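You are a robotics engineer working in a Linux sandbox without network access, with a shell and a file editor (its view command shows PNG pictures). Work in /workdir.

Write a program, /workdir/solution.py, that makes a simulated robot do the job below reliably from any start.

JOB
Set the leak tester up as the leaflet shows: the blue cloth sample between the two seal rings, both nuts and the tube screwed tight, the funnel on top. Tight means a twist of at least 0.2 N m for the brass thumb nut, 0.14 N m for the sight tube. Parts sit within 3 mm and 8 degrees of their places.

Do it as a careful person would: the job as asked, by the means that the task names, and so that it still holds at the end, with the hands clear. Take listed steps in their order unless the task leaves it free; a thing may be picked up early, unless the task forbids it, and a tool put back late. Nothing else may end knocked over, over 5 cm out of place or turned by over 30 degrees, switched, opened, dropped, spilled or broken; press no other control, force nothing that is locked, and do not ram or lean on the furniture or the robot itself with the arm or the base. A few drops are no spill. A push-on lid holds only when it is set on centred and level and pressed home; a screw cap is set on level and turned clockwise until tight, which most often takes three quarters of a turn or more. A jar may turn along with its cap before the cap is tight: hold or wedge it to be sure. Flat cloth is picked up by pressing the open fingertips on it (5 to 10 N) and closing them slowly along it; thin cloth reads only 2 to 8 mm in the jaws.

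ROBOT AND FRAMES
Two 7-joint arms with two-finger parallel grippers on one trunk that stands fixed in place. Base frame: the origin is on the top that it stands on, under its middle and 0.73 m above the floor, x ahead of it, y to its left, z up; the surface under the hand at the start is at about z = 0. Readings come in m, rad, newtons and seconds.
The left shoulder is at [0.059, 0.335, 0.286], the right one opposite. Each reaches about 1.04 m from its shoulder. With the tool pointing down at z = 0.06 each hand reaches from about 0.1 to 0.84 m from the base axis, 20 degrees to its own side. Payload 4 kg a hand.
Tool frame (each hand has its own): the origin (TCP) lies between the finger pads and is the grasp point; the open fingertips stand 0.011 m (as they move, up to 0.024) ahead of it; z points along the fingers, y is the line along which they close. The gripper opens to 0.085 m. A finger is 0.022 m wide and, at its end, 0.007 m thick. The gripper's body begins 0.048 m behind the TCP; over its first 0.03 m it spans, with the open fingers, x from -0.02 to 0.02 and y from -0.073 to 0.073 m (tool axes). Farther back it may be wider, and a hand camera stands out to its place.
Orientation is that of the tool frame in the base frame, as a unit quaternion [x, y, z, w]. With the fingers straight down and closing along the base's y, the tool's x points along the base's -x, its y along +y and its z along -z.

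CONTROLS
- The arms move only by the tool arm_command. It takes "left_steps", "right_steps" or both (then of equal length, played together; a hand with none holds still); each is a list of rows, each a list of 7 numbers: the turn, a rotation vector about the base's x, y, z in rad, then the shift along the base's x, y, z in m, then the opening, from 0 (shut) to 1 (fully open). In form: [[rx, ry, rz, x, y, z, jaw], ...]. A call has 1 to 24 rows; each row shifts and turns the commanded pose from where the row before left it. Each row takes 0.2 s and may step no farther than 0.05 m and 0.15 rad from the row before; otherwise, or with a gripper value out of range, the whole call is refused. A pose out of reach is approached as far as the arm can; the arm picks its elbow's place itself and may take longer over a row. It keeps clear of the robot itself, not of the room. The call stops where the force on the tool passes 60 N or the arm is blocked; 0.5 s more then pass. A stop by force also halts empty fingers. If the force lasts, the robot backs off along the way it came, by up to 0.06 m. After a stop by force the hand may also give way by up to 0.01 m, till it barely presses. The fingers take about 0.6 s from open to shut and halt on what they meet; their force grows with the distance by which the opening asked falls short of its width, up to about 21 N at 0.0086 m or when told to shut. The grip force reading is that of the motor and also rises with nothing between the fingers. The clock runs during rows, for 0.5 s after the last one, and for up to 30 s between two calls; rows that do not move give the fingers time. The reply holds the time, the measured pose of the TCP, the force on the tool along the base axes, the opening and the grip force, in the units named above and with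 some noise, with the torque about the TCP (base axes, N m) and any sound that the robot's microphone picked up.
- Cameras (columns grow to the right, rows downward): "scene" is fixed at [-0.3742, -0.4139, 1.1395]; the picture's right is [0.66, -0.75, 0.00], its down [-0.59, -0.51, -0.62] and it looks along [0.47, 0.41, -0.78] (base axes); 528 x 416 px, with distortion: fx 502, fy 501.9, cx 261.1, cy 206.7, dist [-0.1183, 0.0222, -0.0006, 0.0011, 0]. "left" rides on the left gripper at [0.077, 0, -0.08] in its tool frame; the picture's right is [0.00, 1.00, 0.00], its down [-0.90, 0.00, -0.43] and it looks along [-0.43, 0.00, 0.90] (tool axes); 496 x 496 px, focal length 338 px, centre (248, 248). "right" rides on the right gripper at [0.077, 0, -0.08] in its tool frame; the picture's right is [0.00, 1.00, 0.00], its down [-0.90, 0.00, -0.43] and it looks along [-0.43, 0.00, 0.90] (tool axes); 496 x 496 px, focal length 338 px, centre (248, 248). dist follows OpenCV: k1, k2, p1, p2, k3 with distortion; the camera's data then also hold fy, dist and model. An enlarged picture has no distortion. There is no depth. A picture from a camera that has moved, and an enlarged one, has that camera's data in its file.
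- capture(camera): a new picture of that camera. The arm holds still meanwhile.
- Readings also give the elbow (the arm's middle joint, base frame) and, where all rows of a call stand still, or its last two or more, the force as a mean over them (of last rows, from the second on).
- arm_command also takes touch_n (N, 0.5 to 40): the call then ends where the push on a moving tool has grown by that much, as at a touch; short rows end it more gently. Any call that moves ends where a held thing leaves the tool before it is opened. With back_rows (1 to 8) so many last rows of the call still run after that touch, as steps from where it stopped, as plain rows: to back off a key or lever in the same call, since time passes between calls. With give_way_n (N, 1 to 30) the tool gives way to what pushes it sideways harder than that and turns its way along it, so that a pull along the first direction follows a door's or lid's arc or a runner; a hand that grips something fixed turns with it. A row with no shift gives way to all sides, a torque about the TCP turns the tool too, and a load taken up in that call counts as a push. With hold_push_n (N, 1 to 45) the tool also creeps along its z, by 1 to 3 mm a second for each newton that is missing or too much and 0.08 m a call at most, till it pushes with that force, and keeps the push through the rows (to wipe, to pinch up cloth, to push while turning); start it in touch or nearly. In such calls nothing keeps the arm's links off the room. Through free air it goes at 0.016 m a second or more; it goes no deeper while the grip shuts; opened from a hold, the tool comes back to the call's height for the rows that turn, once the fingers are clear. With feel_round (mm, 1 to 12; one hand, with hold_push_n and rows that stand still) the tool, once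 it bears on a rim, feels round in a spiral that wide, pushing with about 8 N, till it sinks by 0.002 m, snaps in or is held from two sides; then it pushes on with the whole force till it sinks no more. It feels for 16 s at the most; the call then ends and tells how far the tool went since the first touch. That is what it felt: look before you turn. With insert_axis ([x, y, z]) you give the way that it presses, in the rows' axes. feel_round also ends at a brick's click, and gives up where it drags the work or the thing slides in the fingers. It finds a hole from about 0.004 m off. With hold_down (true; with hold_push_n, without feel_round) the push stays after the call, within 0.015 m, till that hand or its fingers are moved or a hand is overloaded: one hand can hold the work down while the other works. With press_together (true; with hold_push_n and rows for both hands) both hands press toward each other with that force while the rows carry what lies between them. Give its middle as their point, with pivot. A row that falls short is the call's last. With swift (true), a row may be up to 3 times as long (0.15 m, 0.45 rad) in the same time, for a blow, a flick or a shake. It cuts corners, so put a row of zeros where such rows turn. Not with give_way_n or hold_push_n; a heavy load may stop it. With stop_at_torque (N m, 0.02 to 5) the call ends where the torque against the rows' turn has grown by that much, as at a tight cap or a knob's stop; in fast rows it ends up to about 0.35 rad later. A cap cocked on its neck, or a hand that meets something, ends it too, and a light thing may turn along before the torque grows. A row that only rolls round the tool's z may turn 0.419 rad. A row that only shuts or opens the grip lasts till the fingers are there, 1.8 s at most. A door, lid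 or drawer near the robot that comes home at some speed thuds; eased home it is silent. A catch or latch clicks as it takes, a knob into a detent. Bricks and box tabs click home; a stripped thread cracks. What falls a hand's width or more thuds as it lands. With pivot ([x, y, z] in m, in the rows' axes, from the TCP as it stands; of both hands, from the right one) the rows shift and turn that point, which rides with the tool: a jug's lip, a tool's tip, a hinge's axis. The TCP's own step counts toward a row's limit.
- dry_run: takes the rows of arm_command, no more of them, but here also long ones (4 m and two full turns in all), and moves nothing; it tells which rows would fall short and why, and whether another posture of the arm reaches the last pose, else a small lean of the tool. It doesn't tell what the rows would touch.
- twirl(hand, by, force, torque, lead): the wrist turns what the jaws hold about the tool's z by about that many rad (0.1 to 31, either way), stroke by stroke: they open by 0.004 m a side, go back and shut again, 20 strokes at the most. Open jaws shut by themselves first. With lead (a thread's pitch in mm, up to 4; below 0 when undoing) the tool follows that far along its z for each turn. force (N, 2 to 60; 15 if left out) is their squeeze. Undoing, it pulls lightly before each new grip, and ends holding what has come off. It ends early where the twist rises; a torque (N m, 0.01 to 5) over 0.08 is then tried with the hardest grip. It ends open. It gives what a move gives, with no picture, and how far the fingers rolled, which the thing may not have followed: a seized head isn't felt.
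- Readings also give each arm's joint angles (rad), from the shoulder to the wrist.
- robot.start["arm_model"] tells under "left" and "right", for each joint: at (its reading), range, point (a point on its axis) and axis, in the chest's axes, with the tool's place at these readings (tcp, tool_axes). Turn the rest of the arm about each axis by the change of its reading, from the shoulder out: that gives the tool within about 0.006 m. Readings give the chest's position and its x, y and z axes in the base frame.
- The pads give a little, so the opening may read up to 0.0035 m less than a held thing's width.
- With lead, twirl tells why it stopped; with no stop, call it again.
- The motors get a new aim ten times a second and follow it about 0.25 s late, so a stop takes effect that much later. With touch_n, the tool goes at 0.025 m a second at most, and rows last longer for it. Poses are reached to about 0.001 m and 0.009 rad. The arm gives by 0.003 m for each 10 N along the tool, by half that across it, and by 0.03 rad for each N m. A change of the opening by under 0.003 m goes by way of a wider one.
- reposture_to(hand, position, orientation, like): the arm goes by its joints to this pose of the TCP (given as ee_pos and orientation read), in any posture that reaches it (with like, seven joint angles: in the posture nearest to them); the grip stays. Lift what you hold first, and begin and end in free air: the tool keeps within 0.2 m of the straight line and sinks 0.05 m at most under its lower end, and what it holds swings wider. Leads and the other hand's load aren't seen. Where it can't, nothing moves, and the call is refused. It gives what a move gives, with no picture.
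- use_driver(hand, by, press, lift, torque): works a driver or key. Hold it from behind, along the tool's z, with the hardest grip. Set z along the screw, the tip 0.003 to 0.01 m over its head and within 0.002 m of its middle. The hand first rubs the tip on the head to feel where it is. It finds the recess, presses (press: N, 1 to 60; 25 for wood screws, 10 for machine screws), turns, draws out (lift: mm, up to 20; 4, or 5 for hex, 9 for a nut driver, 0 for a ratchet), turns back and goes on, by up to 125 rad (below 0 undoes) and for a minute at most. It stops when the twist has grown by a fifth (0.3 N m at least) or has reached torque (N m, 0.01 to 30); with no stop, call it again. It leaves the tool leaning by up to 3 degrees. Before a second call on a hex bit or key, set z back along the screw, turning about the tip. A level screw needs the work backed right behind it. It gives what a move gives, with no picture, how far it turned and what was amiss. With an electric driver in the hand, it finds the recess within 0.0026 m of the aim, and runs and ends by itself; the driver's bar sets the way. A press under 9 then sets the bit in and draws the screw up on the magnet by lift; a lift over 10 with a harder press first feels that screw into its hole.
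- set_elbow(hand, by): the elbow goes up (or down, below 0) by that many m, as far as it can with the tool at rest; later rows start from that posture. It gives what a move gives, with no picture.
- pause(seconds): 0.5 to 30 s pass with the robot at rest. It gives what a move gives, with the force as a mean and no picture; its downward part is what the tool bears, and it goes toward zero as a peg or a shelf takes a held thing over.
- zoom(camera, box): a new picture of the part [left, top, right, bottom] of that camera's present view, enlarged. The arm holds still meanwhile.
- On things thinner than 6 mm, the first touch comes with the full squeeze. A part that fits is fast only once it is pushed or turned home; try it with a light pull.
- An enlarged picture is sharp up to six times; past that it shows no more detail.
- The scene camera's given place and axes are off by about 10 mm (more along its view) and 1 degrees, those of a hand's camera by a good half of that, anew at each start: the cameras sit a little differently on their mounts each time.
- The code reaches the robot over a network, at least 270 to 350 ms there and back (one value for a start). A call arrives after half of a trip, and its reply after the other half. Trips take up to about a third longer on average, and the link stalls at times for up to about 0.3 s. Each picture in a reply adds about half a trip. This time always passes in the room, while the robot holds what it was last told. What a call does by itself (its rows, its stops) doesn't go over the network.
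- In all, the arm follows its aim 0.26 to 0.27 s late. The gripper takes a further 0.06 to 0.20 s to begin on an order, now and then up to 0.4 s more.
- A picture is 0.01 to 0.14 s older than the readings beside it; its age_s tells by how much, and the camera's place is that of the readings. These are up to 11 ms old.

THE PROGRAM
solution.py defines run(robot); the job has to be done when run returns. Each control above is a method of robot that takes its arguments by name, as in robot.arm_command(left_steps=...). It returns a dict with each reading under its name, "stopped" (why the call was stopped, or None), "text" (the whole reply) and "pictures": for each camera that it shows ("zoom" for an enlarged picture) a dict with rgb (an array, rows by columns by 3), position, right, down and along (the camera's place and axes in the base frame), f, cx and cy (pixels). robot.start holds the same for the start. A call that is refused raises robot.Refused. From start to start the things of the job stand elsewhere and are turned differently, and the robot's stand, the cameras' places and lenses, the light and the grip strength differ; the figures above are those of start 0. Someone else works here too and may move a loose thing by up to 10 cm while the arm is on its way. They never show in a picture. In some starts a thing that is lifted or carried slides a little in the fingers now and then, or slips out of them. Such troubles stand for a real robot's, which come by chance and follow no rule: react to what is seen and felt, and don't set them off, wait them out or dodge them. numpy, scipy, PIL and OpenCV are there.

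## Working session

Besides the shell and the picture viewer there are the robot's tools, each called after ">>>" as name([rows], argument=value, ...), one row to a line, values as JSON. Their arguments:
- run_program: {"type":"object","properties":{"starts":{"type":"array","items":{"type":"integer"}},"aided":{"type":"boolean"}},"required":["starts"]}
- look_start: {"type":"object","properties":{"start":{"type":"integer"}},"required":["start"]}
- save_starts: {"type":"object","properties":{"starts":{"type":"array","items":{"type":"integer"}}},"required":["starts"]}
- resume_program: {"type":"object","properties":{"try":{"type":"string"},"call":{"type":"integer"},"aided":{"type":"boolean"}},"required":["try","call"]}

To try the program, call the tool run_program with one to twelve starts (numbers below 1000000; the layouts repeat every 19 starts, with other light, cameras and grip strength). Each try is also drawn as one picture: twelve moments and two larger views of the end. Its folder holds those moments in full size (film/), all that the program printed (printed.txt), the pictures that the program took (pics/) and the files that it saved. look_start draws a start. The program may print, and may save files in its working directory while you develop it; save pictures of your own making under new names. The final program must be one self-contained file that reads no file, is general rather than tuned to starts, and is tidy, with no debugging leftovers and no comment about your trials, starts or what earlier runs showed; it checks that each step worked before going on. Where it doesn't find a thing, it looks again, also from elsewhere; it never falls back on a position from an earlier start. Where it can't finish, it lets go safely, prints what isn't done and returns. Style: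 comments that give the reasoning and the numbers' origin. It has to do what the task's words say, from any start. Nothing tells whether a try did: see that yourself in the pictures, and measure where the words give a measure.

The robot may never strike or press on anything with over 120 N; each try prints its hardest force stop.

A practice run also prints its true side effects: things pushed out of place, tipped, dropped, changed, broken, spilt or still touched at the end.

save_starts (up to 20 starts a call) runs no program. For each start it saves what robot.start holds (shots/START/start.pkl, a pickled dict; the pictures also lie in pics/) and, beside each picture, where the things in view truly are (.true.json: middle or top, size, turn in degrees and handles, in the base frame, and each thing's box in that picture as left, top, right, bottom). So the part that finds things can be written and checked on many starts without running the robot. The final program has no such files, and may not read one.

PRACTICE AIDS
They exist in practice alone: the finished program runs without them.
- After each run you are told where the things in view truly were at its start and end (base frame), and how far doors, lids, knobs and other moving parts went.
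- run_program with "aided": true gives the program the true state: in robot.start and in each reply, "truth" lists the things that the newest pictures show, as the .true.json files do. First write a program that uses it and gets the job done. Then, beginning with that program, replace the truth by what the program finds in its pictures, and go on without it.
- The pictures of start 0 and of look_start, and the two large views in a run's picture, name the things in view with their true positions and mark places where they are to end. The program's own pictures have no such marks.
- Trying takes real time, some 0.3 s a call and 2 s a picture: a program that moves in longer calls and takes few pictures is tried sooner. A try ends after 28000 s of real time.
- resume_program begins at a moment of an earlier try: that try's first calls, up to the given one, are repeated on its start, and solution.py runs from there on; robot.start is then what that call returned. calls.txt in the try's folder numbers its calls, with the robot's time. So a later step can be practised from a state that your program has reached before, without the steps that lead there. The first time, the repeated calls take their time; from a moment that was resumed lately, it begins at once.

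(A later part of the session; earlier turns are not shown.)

```bash
cd /workdir && cat src/c_vision.py src/d_find.py
```

```text
# ---------------------------------------------------------------- fitting shapes to pictures

CAMERA = Pose((0.077, 0, -0.08), turn(Y * -math.asin(0.43)) @ turn(Z * math.pi / 2))    # in the tool's frame


class View:
    """A hand camera's picture, placed by the tool's reading so that what it shows is in the frame the hand
    moves in. mount (the camera's error, shift and turn) is shared with the arm: earlier pictures gain
    from a later calibration."""

    def __init__(self, picture, tool, gap, mount):
        self.rgb, self.mount = picture['rgb'], mount
        self.image = cv2.GaussianBlur(self.rgb.astype(np.float32), (0, 0), 0.8)
        self.given = tool * CAMERA
        self.hand = fingers_shape(round(gap / MM)), tool
        self.f = picture['f']
        self.centre = np.array([picture['cx'], picture['cy']]) - 0.5
        self.size = np.array(self.rgb.shape[1::-1])

    def camera(self, change=0.0):
        mount = self.mount + change
        return self.given * Pose(mount[:3], turn(mount[3:]))

    def project(self, P, camera=None):
        c = (camera or self.camera()).local(P)
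        return c[..., :2] / np.maximum(c[..., 2:], MM) * self.f + self.centre

    def ground(self, pixels, z):
        """Where the pixels' rays meet the height z."""
        camera = self.camera()
        rays = np.insert((pixels - self.centre) / self.f, 2, 1, axis=-1) @ camera.R.T
        return camera.p + rays * (z - camera.p[2]) / np.minimum(rays[..., 2:], -0.01)

    def pixel(self, point):
        """A pixel's width at that point."""
        return length(self.camera().p - point) / self.f

    def shows(self, P, others=()):
        """Which points are in the picture and hidden neither by the hand nor by the other (shape, pose)."""
        pixels, eye = self.project(P), self.camera().p
        seen = ((pixels > 3) & (pixels < self.size - 4)).all(1)
        for shape, pose in (self.hand, *others):
            seen[seen] = ~shape.hides(pose.local(P[seen]), pose.local(eye))
        return seen

    def gradients(self):
        return [cv2.Sobel(self.image, cv2.CV_32F, *d, scale=0.125) for d in ((1, 0), (0, 1))]

    def grain(self):
        """The usual gradient, which is the camera's noise since most of a picture is smooth."""
        return max(0.3, float(np.median(np.sqrt(sum((g * g).sum(2) for g in self.gradients)))))

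    def field(self):
        return edge_field(*self.gradients, self.grain)


def edge_field(gx, gy, grain):
    """Edge directions as vectors of the doubled angle: 1 long on a clear edge of any colour, 0 on grain."""
    xx, yy, xy = (gx * gx).sum(2), (gy * gy).sum(2), (gx * gy).sum(2)
    return np.dstack([xx - yy, 2 * xy]) / (xx + yy + (4 * grain) ** 2)[..., None]


def doubled(normals):
    return np.stack([normals[..., 0] ** 2 - normals[..., 1] ** 2, 2 * normals[..., 0] * normals[..., 1]], -1)


def sample(image, pixels, border=cv2.BORDER_REPLICATE):
    pixels = pixels.astype(np.float32)
    return cv2.remap(image, pixels[..., 0], pixels[..., 1], cv2.INTER_LINEAR, borderMode=border)


def outline(view, bodies, pose, others=(), spacing=6):
    """The visible edge points of bodies [(shape, pose in the frame)] with that frame at pose:
    in the frame, in the picture, and the edges' normals there."""
    eye, placed = view.camera().p, [(shape, pose * at) for shape, at in bodies]
    points, directions = [], []
    for i, (shape, at) in enumerate(placed):
        P, T = shape.edges(at.local(eye), spacing * view.pixel(at(shape.middle)))
        seen = view.shows(at(P), [*placed[:i], *placed[i + 1:], *others])
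        points.append(at(P[seen]))
        directions.append(T[seen] @ at.R.T)
    P, T = np.vstack(points), np.vstack(directions)
    pixels = view.project(P)
    return pose.local(P), pixels, unit(view.project(P + 0.1 * MM * T) - pixels)[:, ::-1] * (-1, 1)


def search(views, bodies, guesses, span, step, others=()):
    """Slides each guess over the table by up to span; returns the best score (0 to 1) and its pose."""
    line = np.arange(-int(span / step), int(span / step) + 1) * step
    shifts = np.array([(x, y, 0) for x in line for y in line])
    best = -1.0, guesses[0]
    for guess in guesses:
        total, count = np.zeros(len(shifts)), 0
        for view in views:
            P, _, normals = outline(view, bodies, guess, others, spacing=4)
            pick = np.linspace(0, len(P) - 1, min(len(P), 200)).astype(int)
            if len(pick):
                found = sample(view.field, view.project(guess(P[pick]) + shifts[:, None]), cv2.BORDER_CONSTANT)
                total += np.einsum('spk,pk->s', found, doubled(normals[pick]))
                count += len(pick)
        score = total.max() / (count + 10)      # a handful of points proves nothing
        if score > best[0]:
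            best = score, guess.moved(shifts[total.argmax()])
    return best


def nearest_edges(view, pixels, normals, reach):
    """For each point: how many pixels along its normal the likeliest edge lies, and whether there is one."""
    steps = np.arange(-math.ceil(reach) - 2, math.ceil(reach) + 3)
    lines = pixels[:, None] + normals[:, None] * steps[:, None]
    colours = sum(sample(view.image, lines + k * normals[:, None, ::-1] * (-1, 1)) for k in (-2, 0, 2)) / 3
    slope = np.linalg.norm(colours[:, 2:] - colours[:, :-2], axis=2) / 2
    before, here, after, steps = slope[:, :-2], slope[:, 1:-1], slope[:, 2:], steps[2:-2]
    peak = (here >= before) & (here > after) & (here > 2 * view.grain)
    at = np.arange(len(pixels)), (peak * np.sqrt(here) * np.exp(-(steps / reach) ** 2)).argmax(1)
    between = 0.5 * (before - after)[at] / np.minimum((before - 2 * here + after)[at], -1e-6)
    return steps[at[1]] + between * peak[at], peak[at]


def freedoms(shifts=(), turns=()):
    """Ways in which a fit may move a pose: directions whose lengths tell how far is plausible."""
    return np.array([np.r_[s, 0, 0, 0] for s in shifts] + [np.r_[0, 0, 0, t] for t in turns])


SLIDE = freedoms([X * 0.02, Y * 0.02])
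SLIDE_AND_TURN = freedoms([X * 0.02, Y * 0.02], [Z * 0.2])
MOUNT_ERROR = np.array([5 * MM] * 3 + [0.01] * 3)   # as given for the hand cameras


def refine(views, bodies, start, free, others=(), reaches=(2, 1.2, 0.7, 0.5), calibrate=False):
    """Fits the pose to the nearest edges, looking less far (mm) in each round; with calibrate also
    the camera's mount. Returns the pose and the share of the outline that lies on edges."""
    n = len(free)
    x = np.zeros(n + 6 * calibrate)

    def pose_at(x):
        change = x[:n] @ free
        return start.moved(change[:3], change[3:])

    def pixels_at(x, view, P):
        return view.project(pose_at(x)(P), view.camera(x[n:] * MOUNT_ERROR if calibrate else 0.0))

    outlines = [(view, *outline(view, bodies, start, others)) for view in views]
    outlines = [(view, P, normals, view.pixel(start(P.mean(0))) / MM) for view, P, _, normals in outlines if len(P) > 8]
    if not outlines:
        return start, 0.0
    for reach in reaches:
        slopes, errors, found, widths = [], [], [], []
        for view, P, normals, mm in outlines:
            pixels = pixels_at(x, view, P)
            offset, there = nearest_edges(view, pixels, normals, max(reach / mm, 1.5))
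            slopes.append(np.column_stack([((pixels_at(x + d, view, P) - pixels) * normals).sum(1) * 1e3 * mm
                                           for d in np.eye(len(x)) * 1e-3]))
            errors.append(offset * mm)
            found.append(there)
            widths.append(np.full(len(P), max(reach / 3, mm / 2)))
        J, error, found, width = np.vstack(slopes), *map(np.concatenate, (errors, found, widths))
        step = np.zeros(len(x))
        for _ in range(6):
            # Neighbouring points err together: a picture counts as 30 independent measurements.
            weight = found / (width ** 2 + (error - J @ step) ** 2) * 30 * len(outlines) / len(error)
            step = np.linalg.solve((J.T * weight) @ J + np.eye(len(x)), (J.T * weight) @ error - x)
        x += step
    if calibrate:
        views[0].mount += x[n:] * MOUNT_ERROR
    return pose_at(x), float(np.mean(found & (abs(error - J @ step) < 2 * width)))


# ---------------------------------------------------------------- finding things

class Thing:
    def __init__(self, name, pose):
        self.name, self.shape, self.pose = name, SHAPES[name], pose
        self.fitted = name == 'base'    # whether it is part of the tester by now

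    @property
    def middle(self):
        return self.pose(self.shape.middle)


class Bench:
    """What is known to stand on the table."""

    def __init__(self, columns):
        self.things = [Thing('column', level(*p[:2])) for p in columns]

    def all(self, name):
        return [t for t in self.things if t.name == name]

    def one(self, name):
        return next(iter(self.all(name)), None)

    def bodies(self, *without):
        return [(t.shape, t.pose) for t in self.things if t not in without]

    def tester(self):
        return [t for t in self.things if t.fitted]

    def front(self):
        """The frame on the table at the leaflet's front edge; y points to the wall."""
        leaflet = self.one('leaflet')
        return leaflet and Pose(leaflet.pose.p, leaflet.pose.R @ SHEET.T)


def standing(pose, z):
    """The same pose, set upright at that height."""
    return Pose((*pose.p[:2], z), swing(pose.axis, Z) @ pose.R)


def floors(bench, thing):
    """The heights at which the part can stand where it is."""
    board = bench.one('parts board')
    if board and length(np.maximum(abs(board.pose.local(thing.pose.p)[:2]) - board.shape.high[:2], 0)) < 0.01:
        return [z * MM for z in {'funnel': (12, 8, 0), 'sight tube': (8, 0)}.get(thing.name, (16, 8, 0))]
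    return [0.0]


def locate(bench, thing, views, span=0.012):
    """Measures a loose part that is near its known pose. Returns the pose and how well it fits."""
    body, others = [(thing.shape, Pose())], bench.bodies(thing)
    turns = np.arange(-4, 5) * 0.025 if 'plate' in thing.name or thing.pose.axis[2] < 0.9 else [0.0]
    _, pose = search(views, body, [thing.pose.moved(thing.middle - thing.pose.moved(0, Z * a)(thing.shape.middle), Z * a)
                                   for a in turns], span, 0.8 * MM, others)
    upright = pose.axis[2] > 0.9
    loose = freedoms([X * 0.01, Y * 0.01, Z * 0.004], [X * 0.1, Y * 0.1, Z * 0.1])
    pose, fit = refine(views, body, pose, loose, others, (3, 2, 1.5, 1))
    pose, fit = refine(views, body, pose, loose, others)
    for z in floors(bench, thing) if upright else ():
        if abs(pose.p[2] - z) < 2.5 * MM and pose.axis[2] > math.cos(0.06):
            return refine(views, body, standing(pose, z), SLIDE_AND_TURN, others)
    return pose, fit
```

```bash
cd /workdir && cat src/e_arm.py src/f_plan.py
```

```text
# ---------------------------------------------------------------- the arms

FULL_GAP = 0.085
DOWN = np.diag([1.0, -1.0, -1.0])       # tool axes: fingers down, camera toward +x


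class Trouble(Exception):
    """A step did not go as planned."""


def tool_axes(camera_side, lean=0.0):
    """Fingers down with the camera toward that bearing; lean tips the fingers that way too."""
    return turn(Z * camera_side) @ turn(Y * -lean) @ DOWN


class Arm:
    def __init__(self, robot, side):
        self.robot, self.side = robot, side
        start, model = robot.start, robot.start['arm_model'][side]
        joints = Pose(start['chest position'], np.transpose(start['chest axes']))([*model['point'], model['tcp']])
        self.shoulder = joints[1]
        self.upper_arm, self.forearm, self.hand = (length(joints[i + 2] - joints[i]) for i in (1, 3, 5))
        self.roll_sense = np.sign(np.dot(model['axis'][6], model['tool_axes'][2]))
        # The wrist's distance from the shoulder, with the elbow 0.1 rad short of its limit or bent by 0.35 rad.
        self.nearest, self.farthest = (length(self.upper_arm * X + self.forearm * heading(bend))
                                       for bend in (model['range'][3][1] - 0.1, 0.35))
        self.outward = np.sign(self.shoulder[1])
        self.mount = np.zeros(6)
        self.jaw = 1.0
        self.parked = False
        self.failures = []
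        self.read(start)

    def read(self, reply):
        def reading(name):
            return reply[f'{self.side}_{name}']

        self.pose = Pose(reading('ee_pos'), Rotation.from_quat(reading('orientation')).as_matrix())
        self.gap, self.joints, self.elbow = reading('finger_gap'), reading('joint angles'), np.array(reading('elbow'))
        self.force, self.moment = np.array(reading('contact_force')), np.array(reading('moment'))
        self.stopped, self.text = reply['stopped'], reply['text']

    # -- kinematics, for the posture with the elbow up

    def wrist(self, pose):
        return pose.p - self.hand * pose.axis - self.shoulder

    def twist(self, pose):
        """About the last joint's angle: 0 with the camera facing away from the shoulder."""
        return wrap(bearing(self.wrist(pose)) - bearing(swing(pose.axis, -Z) @ pose.R[:, 0]))

    def strain(self, pose):
        """How awkward a pose is: about 0 to 1, infinite where the joints won't allow it."""
        wrist = self.wrist(pose)
        span, twist = length(wrist), abs(self.twist(pose))
        if not self.nearest < span < self.farthest or twist > 2.55:
            return math.inf
        out = wrist / span
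        along = (self.upper_arm ** 2 - self.forearm ** 2 + span ** 2) / (2 * span)
        elbow = out * along + unit(Z - out * out[2]) * math.sqrt(self.upper_arm ** 2 - along ** 2)
        if math.acos(min(1, unit(wrist - elbow) @ pose.axis)) > 1.9:   # the wrist bends by 2.04 at most
            return math.inf
        sideways = pose.axis @ unit(np.cross(Z, wrist))
        margin = min(span - self.nearest, self.farthest - span)
        return (twist / 2.55) ** 4 + 0.1 * twist + abs(sideways) + max(0, 0.5 - margin / 0.05)

    def misgivings(self, pose):
        """Counts against poses like those at which something went wrong, so that the next try differs."""
        return sum(0.8 for bad in self.failures
                   if length(bad.p - pose.p) < 0.02 and length(turn_of(bad.R @ pose.R.T)) < 0.4)

    def posed(self, azimuth, radius, height, twist=0.0, pointing=-Z):
        """The pose with the wrist at that azimuth and radius from the shoulder and the TCP at that height."""
        p = self.shoulder + heading(azimuth) * radius + self.hand * pointing
        return Pose((p[0], p[1], height), swing(-Z, pointing) @ tool_axes(azimuth - twist))

    def route(self, start, goal, height, pull_in):
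        """Poses from start to goal: up to height, round the shoulder as the joints would go, and down.

        The wrist stays within its reach, and the hand never turns through its last joint's stop.
        """
        def coordinates(pose):
            wrist = self.wrist(pose)
            azimuth = wrap(bearing(wrist))
            return np.r_[azimuth, length(wrist[:2]), pose.p[2], self.twist(pose), turn(Z * -azimuth) @ pose.axis]

        def pose_at(c):
            pointing = turn(Z * c[0]) @ unit(c[4:])
            rise = c[2] - self.hand * pointing[2] - self.shoulder[2]
            least, most = (math.sqrt(max(span ** 2 - rise ** 2, 0.01)) for span in (self.nearest, self.farthest))
            return self.posed(c[0], min(max(c[1], least), most), c[2], c[3], pointing)

        a, b = coordinates(start), coordinates(goal)
        if start is self.pose:
            a[3] += 2 * math.pi * round((self.joints[6] * self.roll_sense - a[3]) / (2 * math.pi))
        high_a, high_b = a.copy(), b.copy()
        high_a[2], high_b[2] = max(a[2], height), max(b[2], height)
        middle = (high_a + high_b) / 2
        middle[1] -= pull_in
        poses = [start]
        for c, d in itertools.pairwise((a, high_a, middle, high_b, b)):
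            one, other = pose_at(c), pose_at(d)
            n = math.ceil(max(length(other.p - one.p) / 0.03, abs(d[0] - c[0]) * c[1] / 0.03,
                              (abs(d[0] - c[0] - d[3] + c[3]) + length(d[4:] - c[4:])) / 0.12) - 1e-6)
            poses += [pose_at(c + (d - c) * (i + 1) / n) for i in range(n)]
            if n and d is not middle:
                poses.append(poses[-1])     # the arm lags by a row: let it finish a leg before the next
        return poses + [goal]

    def rows(self, poses, jaw=None):
        jaw = self.jaw if jaw is None else jaw
        return [[*map(float, turn_of(b.R @ a.R.T)), *map(float, b.p - a.p), jaw] for a, b in itertools.pairwise(poses)]

    def can_follow(self, poses):
        """Asks the robot, which also knows its own body and the other arm."""
        some = [poses[i] for i in np.unique(np.linspace(0, len(poses) - 1, 25).round().astype(int))]
        try:
            text = self.robot.dry_run(**{f'{self.side}_steps': self.rows(some)})['text']
            if 'every row is in reach' not in text: print('   DRY', self.side, text[:300])  # DEV
            return 'every row is in reach' in text
        except self.robot.Refused:
            return False

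    # -- moves

    def play(self, rows, **options):
        for i in range(0, len(rows), 24):
            self.read(self.robot.arm_command(**{f'{self.side}_steps': rows[i:i + 24]}, **options))
            if self.stopped:
                print('   STOP', self.side, self.stopped[:110])  # DEV
                break

    def still(self, count):
        return [[0.0] * 6 + [self.jaw]] * count

    def follow(self, poses, rest=2, **options):
        fine = [poses[0]]
        for pose in poses[1:]:
            last = fine[-1]
            shift, rotation = pose.p - last.p, turn_of(pose.R @ last.R.T)
            n = max(1, math.ceil(length(shift) / 0.045), math.ceil(length(rotation) / 0.14))
            fine += [last.moved(shift * (i + 1) / n, rotation * (i + 1) / n) for i in range(n)]
        self.play(self.rows(fine) + self.still(rest), **options)

    def straight(self, goal, step=0.02, rest=1, **options):
        shift, rotation = goal.p - self.pose.p, turn_of(goal.R @ self.pose.R.T)
        n = max(1, math.ceil(length(shift) / step))
        self.follow([self.pose.moved(shift * i / n, rotation * i / n) for i in range(n + 1)], rest, **options)

    def settle(self, goal, across, up, tries=8):
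        """Each move ends up to a millimetre off, but the readings tell by how much: correct till it is close."""
        for _ in range(tries):
            shift, rotation = goal.p - self.pose.p, turn_of(goal.R @ self.pose.R.T)
            if length(rotation) < 0.007:
                rotation *= 0
                if length(shift[:2]) < across and abs(shift[2]) < up:
                    return
            self.play([[*map(float, 0.8 * rotation), *map(float, 0.8 * shift), self.jaw]] + self.still(1))

    def open_to(self, gap):
        self.jaw = min(1.0, max(0.0, gap / FULL_GAP))
        self.play(self.still(2))

    # -- pictures

    def look(self, point=None, half_width=None):
        """A picture of the whole view, or enlarged about a point."""
        if point is None:
            picture = self.robot.capture(camera=self.side)['pictures'][self.side]
        else:
            whole = self.robot.start['pictures'][self.side]
            size = whole['rgb'].shape[0]
            c = (self.pose * CAMERA * Pose(self.mount[:3], turn(self.mount[3:]))).local(point)
            half = min(max(whole['f'] * half_width / c[2], size / 12), size / 2)     # sharp up to six times
            u, v = np.clip(c[:2] / c[2] * whole['f'] + (whole['cx'], whole['cy']), half, size - half)
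            box = [int(round(edge)) for edge in (u - half, v - half, u + half, v + half)]
            picture = self.robot.zoom(camera=self.side, box=box)['pictures']['zoom']
        return self.view(picture)

    def view(self, picture):
        view = View(picture, self.pose, self.gap, self.mount)
        LOG.append(dict(picture=picture, side=self.side, pose=(self.pose.p, self.pose.R), gap=self.gap, mount=self.mount.copy(), tag=TAG[0]))  # DEV
        return view


# ---------------------------------------------------------------- planning

# Per part (mm): the height on its axis where it is held, how far the fingertips pass that point, its width there.
# The tips stay above the underside, so that the part and not the fingers meets its seat.
GRIPS = {
    'drip cup': (20, 8, 40.8), 'spacer post': (30, 8, 18), 'pinned plate': (7.5, 6, 56), 'socket plate': (7.5, 6, 56),
    'seal ring': (4, 3.5, 44), 'sample hoop': (4, 3.5, 44), 'thumb nut': (11, 6.5, 26.6), 'sight tube': (115, 10, 30),
    'funnel': (40, 7, 56),
}
PLAY = 16 * MM          # the jaws open this much wider than the part to take it ...
RELEASE = 8 * MM        # ... and this much to let it go
RISE = 0.055            # the hand comes straight down from this height, and leaves so


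def width(name):
    return GRIPS[name][2] * MM


def grip_on(name, lean=0.0, shallower=0.0):
    """The tool's pose in the part's frame. It closes along the part's y and leans about that line."""
    height, bite, _ = GRIPS[name]
    R = tool_axes(0.0, lean)
    return Pose(Z * height * MM + R[:, 2] * (bite * MM - shallower - fingertip(width(name))), R)


def spins(name, pose):
    """The poses in which the part looks the same."""
    count = 2 if 'plate' in name else 24
    return [pose * level(0, 0, 0, 2 * math.pi * i / count) for i in range(count)]


class Space:
    """The free space of the bench, with some things left out."""

    def __init__(self, bench, *without):
        self.points = np.vstack([t.pose(t.shape.skin) for t in bench.things if t not in without])
        self.front = bench.front()

    def clearance(self, tool, gap, load=None, from_above=False):
        """Between the hand, with a load (shape, pose in the tool's frame), and the things or the wall.

        To a hand that comes from above, only what reaches higher than its fingertips matters.
        """
        hand = hand_shape(round(gap / MM))
        corners = tool(hand.corners)
        clear = LEAFLET_DEPTH - self.front.local(corners)[:, 1].max() - 0.01 if self.front else 1.0
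        points = self.points[self.points[:, 2] > corners[:, 2].min() - 0.3 * MM] if from_above else self.points
        for shape, pose in [(hand, tool)] + ([(load[0].crate, tool * load[1])] if load else []):
            local = pose.local(points)
            near = ((local > shape.low - 0.03) & (local < shape.high + 0.03)).all(1)
            clear = min(clear, shape.distance(local[near]))
        return clear

    def effort(self, arm, tool, name, play):
        """What speaks against gripping or releasing the part at this pose; infinite if it can't be done."""
        above = [tool.moved(Z * h) for h in (0, RISE / 2, RISE)]
        strain = max(arm.strain(above[0]), arm.strain(above[2]))
        if strain == math.inf or tool(hand_shape(round(width(name) / MM)).corners)[:, 2].min() < 0.4 * MM:
            return math.inf
        clear = min(self.clearance(pose, width(name) + play, from_above=True) for pose in above)
        if clear < 1.5 * MM:
            return math.inf
        return strain + 3 * max(0, 1 - clear / (12 * MM)) ** 2 + arm.misgivings(tool)


class Plan(typing.NamedTuple):
    effort: float
    arm: Arm
    start: Pose     # of the part
    grip: Pose      # the tool in the part's frame
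    end: Pose       # of the part
    final: bool     # whether it ends on the tester


def ways_to_take(space, arm, thing):
    """For each grip, the easiest turn about the part's axis: (effort, the part's pose, grip, lean)."""
    for lean in np.arange(-7, 8) * 0.2:
        for shallower in np.arange(0, GRIPS[thing.name][1], 1.5) * MM:
            grip = grip_on(thing.name, lean, shallower)
            if grip(hand_shape(round(width(thing.name) / MM)).corners)[:, 2].min() < 0.4 * MM:
                continue    # the fingertips would meet the table before the part does
            ways = []
            for pose in spins(thing.name, thing.pose):
                tool = pose * grip
                tilt = math.acos(min(1, -tool.axis[2]))
                if abs(tool.R[2, 1]) < 0.12 and tilt < 1.0:
                    effort = space.effort(arm, tool, thing.name, PLAY) + tilt ** 2 + lean ** 2 + shallower / (5 * MM)
                    ways.append((effort, pose, grip, lean))
            best = min(ways, key=lambda way: way[0], default=(math.inf,))
            if best[0] < math.inf:
                yield best
                break


def free_spots(bench, space, thing, takers):
    """Places on the table in front of the leaflet where one of these arms can take the part upright."""
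    base = bench.one('base').pose.p
    grid = np.array([(x, y, 0) for x in np.arange(0.12, 0.6, 0.025) for y in np.arange(-0.3, 0.5, 0.025)])
    room = cKDTree(space.points[:, :2]).query(grid[:, :2])[0] - thing.shape.high[1]
    spots = []
    for p, free in zip(grid, room):
        if free > 0.025 and space.front.local(p)[1] < 0:
            strain = min(arm.strain(level(*p, bearing(p - arm.shoulder)) * grip_on(thing.name)) for arm in takers)
            spots.append((strain + 20 * max(0, 0.06 - free) + length(p - base) + length(p - thing.pose.p), p))
    return sorted((spot for spot in spots if spot[0] < math.inf), key=lambda spot: spot[0])[:40]


def plans(bench, arms, thing, seat):
    """Ways to bring the part to its seat, easiest first.

    Parts go onto the tester with the fingers straight down. A part that no arm can both take and seat
    like that (it lies on its side, or too near one shoulder or too far from the other) is first stood
    on a free spot of the table.
    """
    name, space = thing.name, Space(bench, thing)
    seatings = {arm: min(((space.effort(arm, pose * grip_on(name), name, RELEASE), pose) for pose in spins(name, seat)),
                         key=lambda way: way[0]) for arm in arms}
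    takers = [arm for arm in arms if seatings[arm][0] < math.inf]
    ways = {arm: sorted(ways_to_take(space, arm, thing), key=lambda way: way[0]) for arm in arms}
    found = [Plan(effort + seatings[arm][0] + 0.3 * arm.parked, arm, start, grip, seatings[arm][1], True)
             for arm in takers for effort, start, grip, lean in ways[arm] if lean == 0]
    if not takers or any(plan.effort < 3 for plan in found):
        return sorted(found, key=lambda plan: plan.effort)
    spots = free_spots(bench, space, thing, takers)
    for arm in arms:
        for effort, start, grip, _ in ways[arm][:3]:
            ends = [(cost + arm.strain(end * grip) + 0.1 * length(turn_of(end.R @ start.R.T)), end)
                    for cost, p in spots for end in (level(*p, i * math.pi / 6) for i in range(12))]
            for cost, end in sorted(ends, key=lambda end: end[0])[:150]:
                tool = end * grip
                if space.clearance(tool, width(name) + PLAY, (thing.shape, grip.inverse())) > 0.015 \
                        and space.effort(arm, tool, name, PLAY) < 1.5:
                    found.append(Plan(2.5 + effort + cost, arm, start, grip, end, False))
                    break
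    return sorted(found, key=lambda plan: plan.effort)
```

```bash
cd /workdir && cat src/g_job.py
```

```text
# ---------------------------------------------------------------- the job

class Step(typing.NamedTuple):
    """A step of the leaflet; lengths in mm, heights above the table."""
    name: str
    x: float        # along the base
    seat: float     # the part's underside when it is home
    entry: float    # the top of what guides it there
    guide: str
    twist: float = 0.0      # to tighten it with (N m)


STEPS = [
    Step('drip cup', 0, 15, 21, 'base'),
    Step('spacer post', -STUD, 15, 98, 'base'),
    Step('spacer post', STUD, 15, 98, 'base'),
    Step('pinned plate', 0, 55, 98, 'base'),
    Step('seal ring', 0, 64, 77.5, 'pinned plate'),
    Step('sample hoop', 0, 69, 77.5, 'pinned plate'),
    Step('seal ring', 0, 74, 77.5, 'pinned plate'),
    Step('socket plate', 0, 79, 98, 'base'),
    Step('thumb nut', -STUD, 88, 98, 'base', 0.3),
    Step('thumb nut', STUD, 88, 98, 'base', 0.3),
    Step('sight tube', 0, 88, 100, 'socket plate', 0.22),
    Step('funnel', 0, 212, 228, 'sight tube'),
]
# Where the hands look for things: arm, azimuth from its shoulder (outward positive), the wrist's radius, lean.
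LOOKOUTS = [(1, -0.8, 0.26, 0.25), (1, -0.1, 0.26, 0.25), (0, -0.7, 0.26, 0.25), (0, 0.0, 0.26, 0.25), (0, 0.7, 0.26, 0.25),
            (0, 1.3, 0.27, 0.0), (0, 0.3, 0.42, 0.25), (0, -0.3, 0.42, 0.25), (0, -1.2, 0.27, 0.0),
            (1, -1.2, 0.27, 0.0), (1, -0.5, 0.42, 0.25), (1, 0.5, 0.27, 0.1)]


class Job:
    def __init__(self, robot):
        self.robot = robot
        self.arms = [Arm(robot, 'left'), Arm(robot, 'right')]
        self.bench = Bench([(0, 0), *(arm.shoulder for arm in self.arms)])
        self.held = None    # the part in the hand, and its pose in the tool's frame

    # -- getting about

    def load(self):
        return self.held and (self.held[0].shape, self.held[1])

    def space(self):
        return Space(self.bench, *(self.held or ())[:1])

    def travel(self, arm, goal):
        """Takes the lowest route that is clear, so that a part that slips out has not far to fall."""
        space, gap, load = self.space(), max(arm.gap, arm.jaw * FULL_GAP), self.load()
        margin = min(0.018, *(space.clearance(end, gap, load) - 3 * MM for end in (arm.pose, goal)))
        asked = 0
        for height, pull_in in itertools.product(min(arm.pose.p[2], goal.p[2]) + np.arange(12) * 0.03, (0, 0.08)):
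            route = arm.route(arm.pose, goal, height, pull_in)
            if asked < 6 and all(space.clearance(pose, gap, load) > margin for pose in route):
                asked += 1
                if arm.can_follow(route):
                    arm.follow(route)
                    if not arm.stopped and length(arm.pose.p - goal.p) < 0.01:
                        return
                    break
        arm.failures.append(goal)
        raise Trouble(f'the {arm.side} hand did not get to {goal.p.round(3)}: {arm.stopped or "no way there"}')

    def try_travel(self, arm, goal, margin=0.02):
        """Goes there if that is possible."""
        if arm.strain(goal) == math.inf or self.space().clearance(goal, arm.gap, self.load()) < margin:
            return False
        try:
            self.travel(arm, goal)
            return True
        except Trouble:
            if arm.stopped:
                raise
            return False

    def use(self, arm):
        """Parks the other arm to its own side, as far round as the wall allows."""
        other = self.arms[arm is self.arms[0]]
        for azimuth in np.arange(1.0, -0.5, -0.2):
            if other.parked or self.try_travel(other, other.posed(azimuth * other.outward, 0.28, 0.3, other.outward), 0.03):
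                break
        arm.parked, other.parked = False, True

    def viewpoints(self, arm, point, distance, twist, aside=0.0):
        """Poses from which the camera sees the point, nearest to that twist first."""
        poses = []
        for more, lean in itertools.product(np.arange(-3, 4) * 0.4, (0.0, 0.25, -0.25, 0.5)):
            tool = Pose(R=tool_axes(bearing(point - arm.shoulder) - twist - more, lean))
            camera = tool * CAMERA
            tool = tool.moved(point - camera((aside, -0.1 * distance, distance)))
            poses.append((abs(more) + abs(lean) + arm.strain(tool), tool))
        return [tool for cost, tool in sorted(poses, key=lambda entry: entry[0]) if cost < math.inf]

    def look_at(self, arm, point, distance, twist, aside=0.0, half_width=None):
        for tool in self.viewpoints(arm, point, distance, twist, aside):
            if self.try_travel(arm, tool):
                return [arm.look(point if half_width else None, half_width)]
        return []

    def beside(self, arm, hover):
        """Poses near this one that give a second angle of view."""
        shifts = [hover.R @ shift * (1, 1, 0) + Z * 0.02 for shift in (Y * 0.07, Y * -0.07, X * 0.06, X * -0.06)]
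        return [hover.moved(shift) for shift in sorted(shifts[:2], key=lambda s: length(hover.p + s - arm.pose.p))
                + shifts[2:] + [Z * 0.08]]

    # -- the first look round

    def lookout(self, index, azimuth, radius, lean):
        arm = self.arms[index]
        self.use(arm)
        azimuth *= arm.outward
        pose = arm.posed(azimuth, radius, 0.31, 0.0, heading(azimuth) * math.sin(lean) - Z * math.cos(lean))
        if not self.try_travel(arm, pose):
            print('no lookout', index, azimuth)  # DEV
            return []
        if arm.elbow[2] < 0.6: print('ELBOW', index, azimuth, arm.elbow, arm.joints)  # DEV
        return [arm.look()]

    def calibrate(self, arm, earlier):
        """The cameras sit some 5 mm off their given places. The base, seen from all round, tells how."""
        self.use(arm)
        base = self.bench.one('base')
        views = []
        for twist, distance, aside in ((-1.6, 0.3, 0.06), (-0.5, 0.36, -0.09), (0.5, 0.3, 0.08), (1.6, 0.3, -0.05)):
            views += self.look_at(arm, base.pose(Z * 0.03), distance, twist, aside, 0.125)
        body, pose = [(base.shape, Pose())], base.pose
        views += [view for view in earlier if view.mount is arm.mount]
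        for reaches in ((10, 6, 4, 2.5), (2, 1.2, 0.7, 0.5), (1, 0.7, 0.5)):
            pose, fit = refine(views, body, pose, SLIDE_AND_TURN, self.bench.bodies(base), reaches, calibrate=True)
        print('calib', arm.side, len(views), (arm.mount * 1e3).round(1), (pose.p * 1e3).round(1), round(fit, 2))  # DEV
        base.pose = pose

    def survey(self):
        TAG[0] = 'start'  # DEV
        views = [arm.view(self.robot.start['pictures'][arm.side]) for arm in self.arms]
        from_truth(self.bench, 'leaflet')  # DEV
        TAG[0] = 'survey'  # DEV
        for lookout in LOOKOUTS[:5]:
            views += self.lookout(*lookout)
        for name in ('base', 'parts board', 'sight tube'): from_truth(self.bench, name)  # DEV
        TAG[0] = 'calib'  # DEV
        for arm in self.arms:
            self.calibrate(arm, views)
        TAG[0] = 'survey2'  # DEV
        for lookout in LOOKOUTS[5:]:
            if all([from_truth(self.bench, step.name) >= sum(s.name == step.name for s in STEPS) for step in STEPS]) and not FULL_SURVEY: break  # DEV
            views += self.lookout(*lookout)

    # -- handling

    def pick(self, arm, thing, grip):
        size = width(thing.name)
        arm.jaw = min(1.0, (size + PLAY) / FULL_GAP)
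        hover = (thing.pose * grip).moved(Z * RISE)
        half_width = length(thing.shape.high - thing.shape.low) / 2 + 0.012
        views = []
        if any(self.try_travel(arm, pose, 0.015) for pose in self.beside(arm, hover)):
            views.append(arm.look(thing.middle, half_width))
        self.travel(arm, hover)
        views.append(arm.look(thing.middle, half_width))
        pose, fit = locate(self.bench, thing, views)
        print('  found', ((pose.p - thing.pose.p) * 1e3).round(1), 'z %.1f' % (pose.p[2] * 1e3), pose.axis.round(2), round(fit, 2))  # DEV
        if fit < 0.5:
            raise Trouble(f'the {thing.name} is not where it was')
        thing.pose = pose
        grasp = pose * grip
        arm.settle(grasp.moved(Z * RISE), 1.5 * MM, 5 * MM)
        arm.straight(grasp.moved(Z * 2 * MM), touch_n=5)
        if arm.stopped:
            raise Trouble(f'the fingers met something on their way to the {thing.name}')
        arm.settle(grasp, 0.4 * MM, 0.5 * MM)
        in_hand = arm.pose.inverse() * pose
        arm.open_to(0)
        print('  gap %.1f' % (arm.gap * 1e3), 'off', ((in_hand.p - grip.inverse().p) * 1e3).round(1), arm.force)  # DEV
        if not -5 * MM < arm.gap - size < 2 * MM:
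            raise Trouble(f'the fingers closed to {arm.gap / MM:.0f} mm and not on the {thing.name}')
        # Closing brings the part to the middle between the pads and squares it with them.
        self.held = thing, grip.inverse().moved((in_hand.p - grip.inverse().p) * (1, 0, 1))
        arm.straight(arm.pose.moved(Z * RISE), step=0.012)

    def check_hold(self, arm, view):
        """Measures how the part sits in the fingers."""
        thing, in_hand = self.held
        body, start = [(thing.shape, Pose())], arm.pose * in_hand
        x, y, z = arm.pose.R.T
        pose, fit = refine([view], body, start, freedoms([x * MM, y * 0.3 * MM, z * 0.3 * MM], [y * 0.01]))
        free, fit2 = refine([view], body, start, freedoms([x * 5 * MM, y * 0.5 * MM, z * 5 * MM], [y * 0.1, x * .01, z * .01]))  # DEV
        print('  hold', (start.local(pose.p) * 1e3).round(2), turn_of(start.R.T @ pose.R).round(3), round(fit, 2), 'free', (start.local(free.p) * 1e3).round(2), turn_of(start.R.T @ free.R).round(3), round(fit2, 2))  # DEV
        self.held = thing, arm.pose.inverse() * pose

    def check_tester(self, arm, views):
        """Measures where the tester stands now."""
        base, parts = self.bench.one('base'), self.bench.tester()
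        bodies = [(t.shape, base.pose.inverse() * t.pose) for t in parts]
        others = self.bench.bodies(*parts, *(self.held or ())[:1])
        if self.held:
            others.append((self.held[0].shape, arm.pose * self.held[1]))
        _, pose = search(views, bodies, [base.pose], 0.006, 0.6 * MM, others)
        pose, fit = refine(views, bodies, pose, freedoms([X * 0.01, Y * 0.01], [Z * 0.01]), others)
        print('  tester', ((pose.p - base.pose.p) * 1e3).round(2), '%.3f' % wrap(pose.yaw - base.pose.yaw), round(fit, 2))  # DEV
        for part, (_, at) in zip(parts, bodies):
            part.pose = pose * at

    def seat(self, step):
        guide, base = self.bench.one(step.guide), self.bench.one('base').pose
        centre = guide.pose((0, 0, guide.shape.high[2]))
        return level(*centre[:2], step.seat * MM, base.yaw) * level(step.x * MM, 0)

    def underside(self, arm):
        return (arm.pose * self.held[1]).p[2]

    def press_down(self, arm, floor, push=4):
        """Lets the hand creep down, which holds its line better than rows do, till the part is borne."""
        for _ in range(5):
            before = self.underside(arm)
            rows = min(24, 4 + max(0, int((before - floor) / (1.6 * MM))))
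            arm.play(arm.still(rows), hold_push_n=push, insert_axis=[0, 0, -1])
            print('  press %.1f' % (self.underside(arm) * 1e3), arm.force, rows)  # DEV
            if arm.stopped or arm.force[2] > push / 2 or before - self.underside(arm) < 0.5 * MM:
                break

    def let_go(self, arm, play):
        thing, in_hand = self.held
        thing.pose, self.held = arm.pose * in_hand, None
        arm.open_to(width(thing.name) + play)
        return thing

    def stand_down(self, arm, end):
        """Stands the part on the table."""
        self.travel(arm, end.moved(Z * 0.04) * self.held[1].inverse())
        thing, in_hand = self.held
        self.check_hold(arm, arm.look((arm.pose * in_hand)(thing.shape.middle), length(thing.shape.high - thing.shape.low) / 2))
        near = end.moved(Z * 6 * MM) * self.held[1].inverse()
        arm.straight(near)
        arm.settle(near, 2 * MM, 3 * MM)
        self.press_down(arm, 0.0, 3)
        self.let_go(arm, PLAY)
        thing.pose = standing(thing.pose, 0.0)
        arm.straight(arm.pose.moved(Z * RISE), step=0.012)

    def fit(self, arm, step, end):
        """Puts the part in the hand onto the tester."""
        thing = self.held[0]
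        spin = self.seat(step).inverse() * end

        def tool_for(z):
            return standing(self.seat(step) * spin, z * MM) * self.held[1].inverse()

        hover = tool_for(max(step.entry, 98) + 20)
        if 'plate' in step.name and any(self.try_travel(arm, pose, 0.015) for pose in self.beside(arm, hover)):
            self.check_tester(arm, [arm.look(self.seat(step).p, 0.11)])
            self.travel(arm, hover)
            self.check_hold(arm, arm.look((arm.pose * self.held[1]).p, 0.085))
        else:
            self.travel(arm, hover)
            view = arm.look(self.seat(step).p + Z * 0.02, 0.09)
            self.check_hold(arm, view)
            self.check_tester(arm, [view])
        above = tool_for(step.entry + 4)
        arm.settle(tool_for(max(step.entry, 98) + 20), 1.5 * MM, 5 * MM)
        arm.straight(above, step=0.012)
        arm.settle(above, 0.35 * MM, 1.5 * MM)
        self.press_down(arm, step.seat * MM)
        if step.twist:
            self.screw(arm, step)
        elif self.underside(arm) > (step.seat + 2) * MM:
            arm.play(arm.still(2), hold_push_n=8, feel_round=3)
            print('  feel %.1f' % (self.underside(arm) * 1e3))  # DEV
            self.press_down(arm, step.seat * MM)
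            if self.underside(arm) > (step.seat + 2) * MM:
                raise Trouble(f'the {step.name} does not go home')
        self.let_go(arm, RELEASE)
        thing.pose, thing.fitted = self.seat(step) * spin, True
        arm.straight(arm.pose.moved(Z * max(RISE, hover.p[2] - arm.pose.p[2])), step=0.012)
        view = arm.look(thing.middle, length(thing.shape.high - thing.shape.low) / 2 + 0.01)
        pose, fit = refine([view], [(thing.shape, Pose())], thing.pose, freedoms([X * 2 * MM, Y * 2 * MM], [Z * 0.02]), self.bench.bodies(thing))
        print('  seated', ((pose.p - thing.pose.p) * 1e3).round(2), round(fit, 2))  # DEV
        thing.pose = pose

    def screw(self, arm, step):
        print('  twist', arm.twist(arm.pose), arm.joints, 'call', self.robot.calls)
        for _ in range(4):
            r = self.robot.twirl(hand=arm.side, by=31 if step.name == 'thumb nut' else 6.3, torque=step.twist, lead=1.0 if step.name == 'thumb nut' else 2.0)
            arm.read(r)
            print('  twirl %.1f' % (self.underside(arm) * 1e3), arm.pose.p, arm.stopped, arm.joints[6], arm.gap, arm.force, arm.moment, r['clock'], arm.text.split('chest axes')[-1][55:], [k for k in r if not k.startswith(('left', 'right', 'chest'))])  # DEV
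            if arm.stopped: break

    def do(self, step):
        for attempt in range(5):
            loose = [t for t in self.bench.all(step.name) if not t.fitted]
            options = [(plan, thing) for thing in loose for plan in plans(self.bench, self.arms, thing, self.seat(step))]
            if not options:
                raise Trouble(f'no hand can bring the {step.name} to its place')
            plan, thing = min(options, key=lambda option: option[0].effort)
            print(step.name, plan.arm.side, 'final' if plan.final else plan.end.p, 'effort %.2f' % plan.effort, 'lean %.1f' % turn_of(plan.grip.R @ DOWN)[1], 'tw %.1f %.1f' % (plan.arm.twist(plan.start * plan.grip), plan.arm.twist(plan.end * plan.grip)), 'call', self.robot.calls)  # DEV
            self.use(plan.arm)
            thing.pose = plan.start
            TAG[0] = 'pick ' + step.name  # DEV
            try:
                self.pick(plan.arm, thing, plan.grip)
            except Trouble as t:
                print('TROUBLE', t)
                plan.arm.look()
                retruth(thing)
                continue
            TAG[0] = 'place ' + step.name  # DEV
            if plan.final:
                return self.fit(plan.arm, step, plan.end)
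            self.stand_down(plan.arm, plan.end)

    def run(self):
        self.survey()
        for step in STEPS:
            self.do(step)
```

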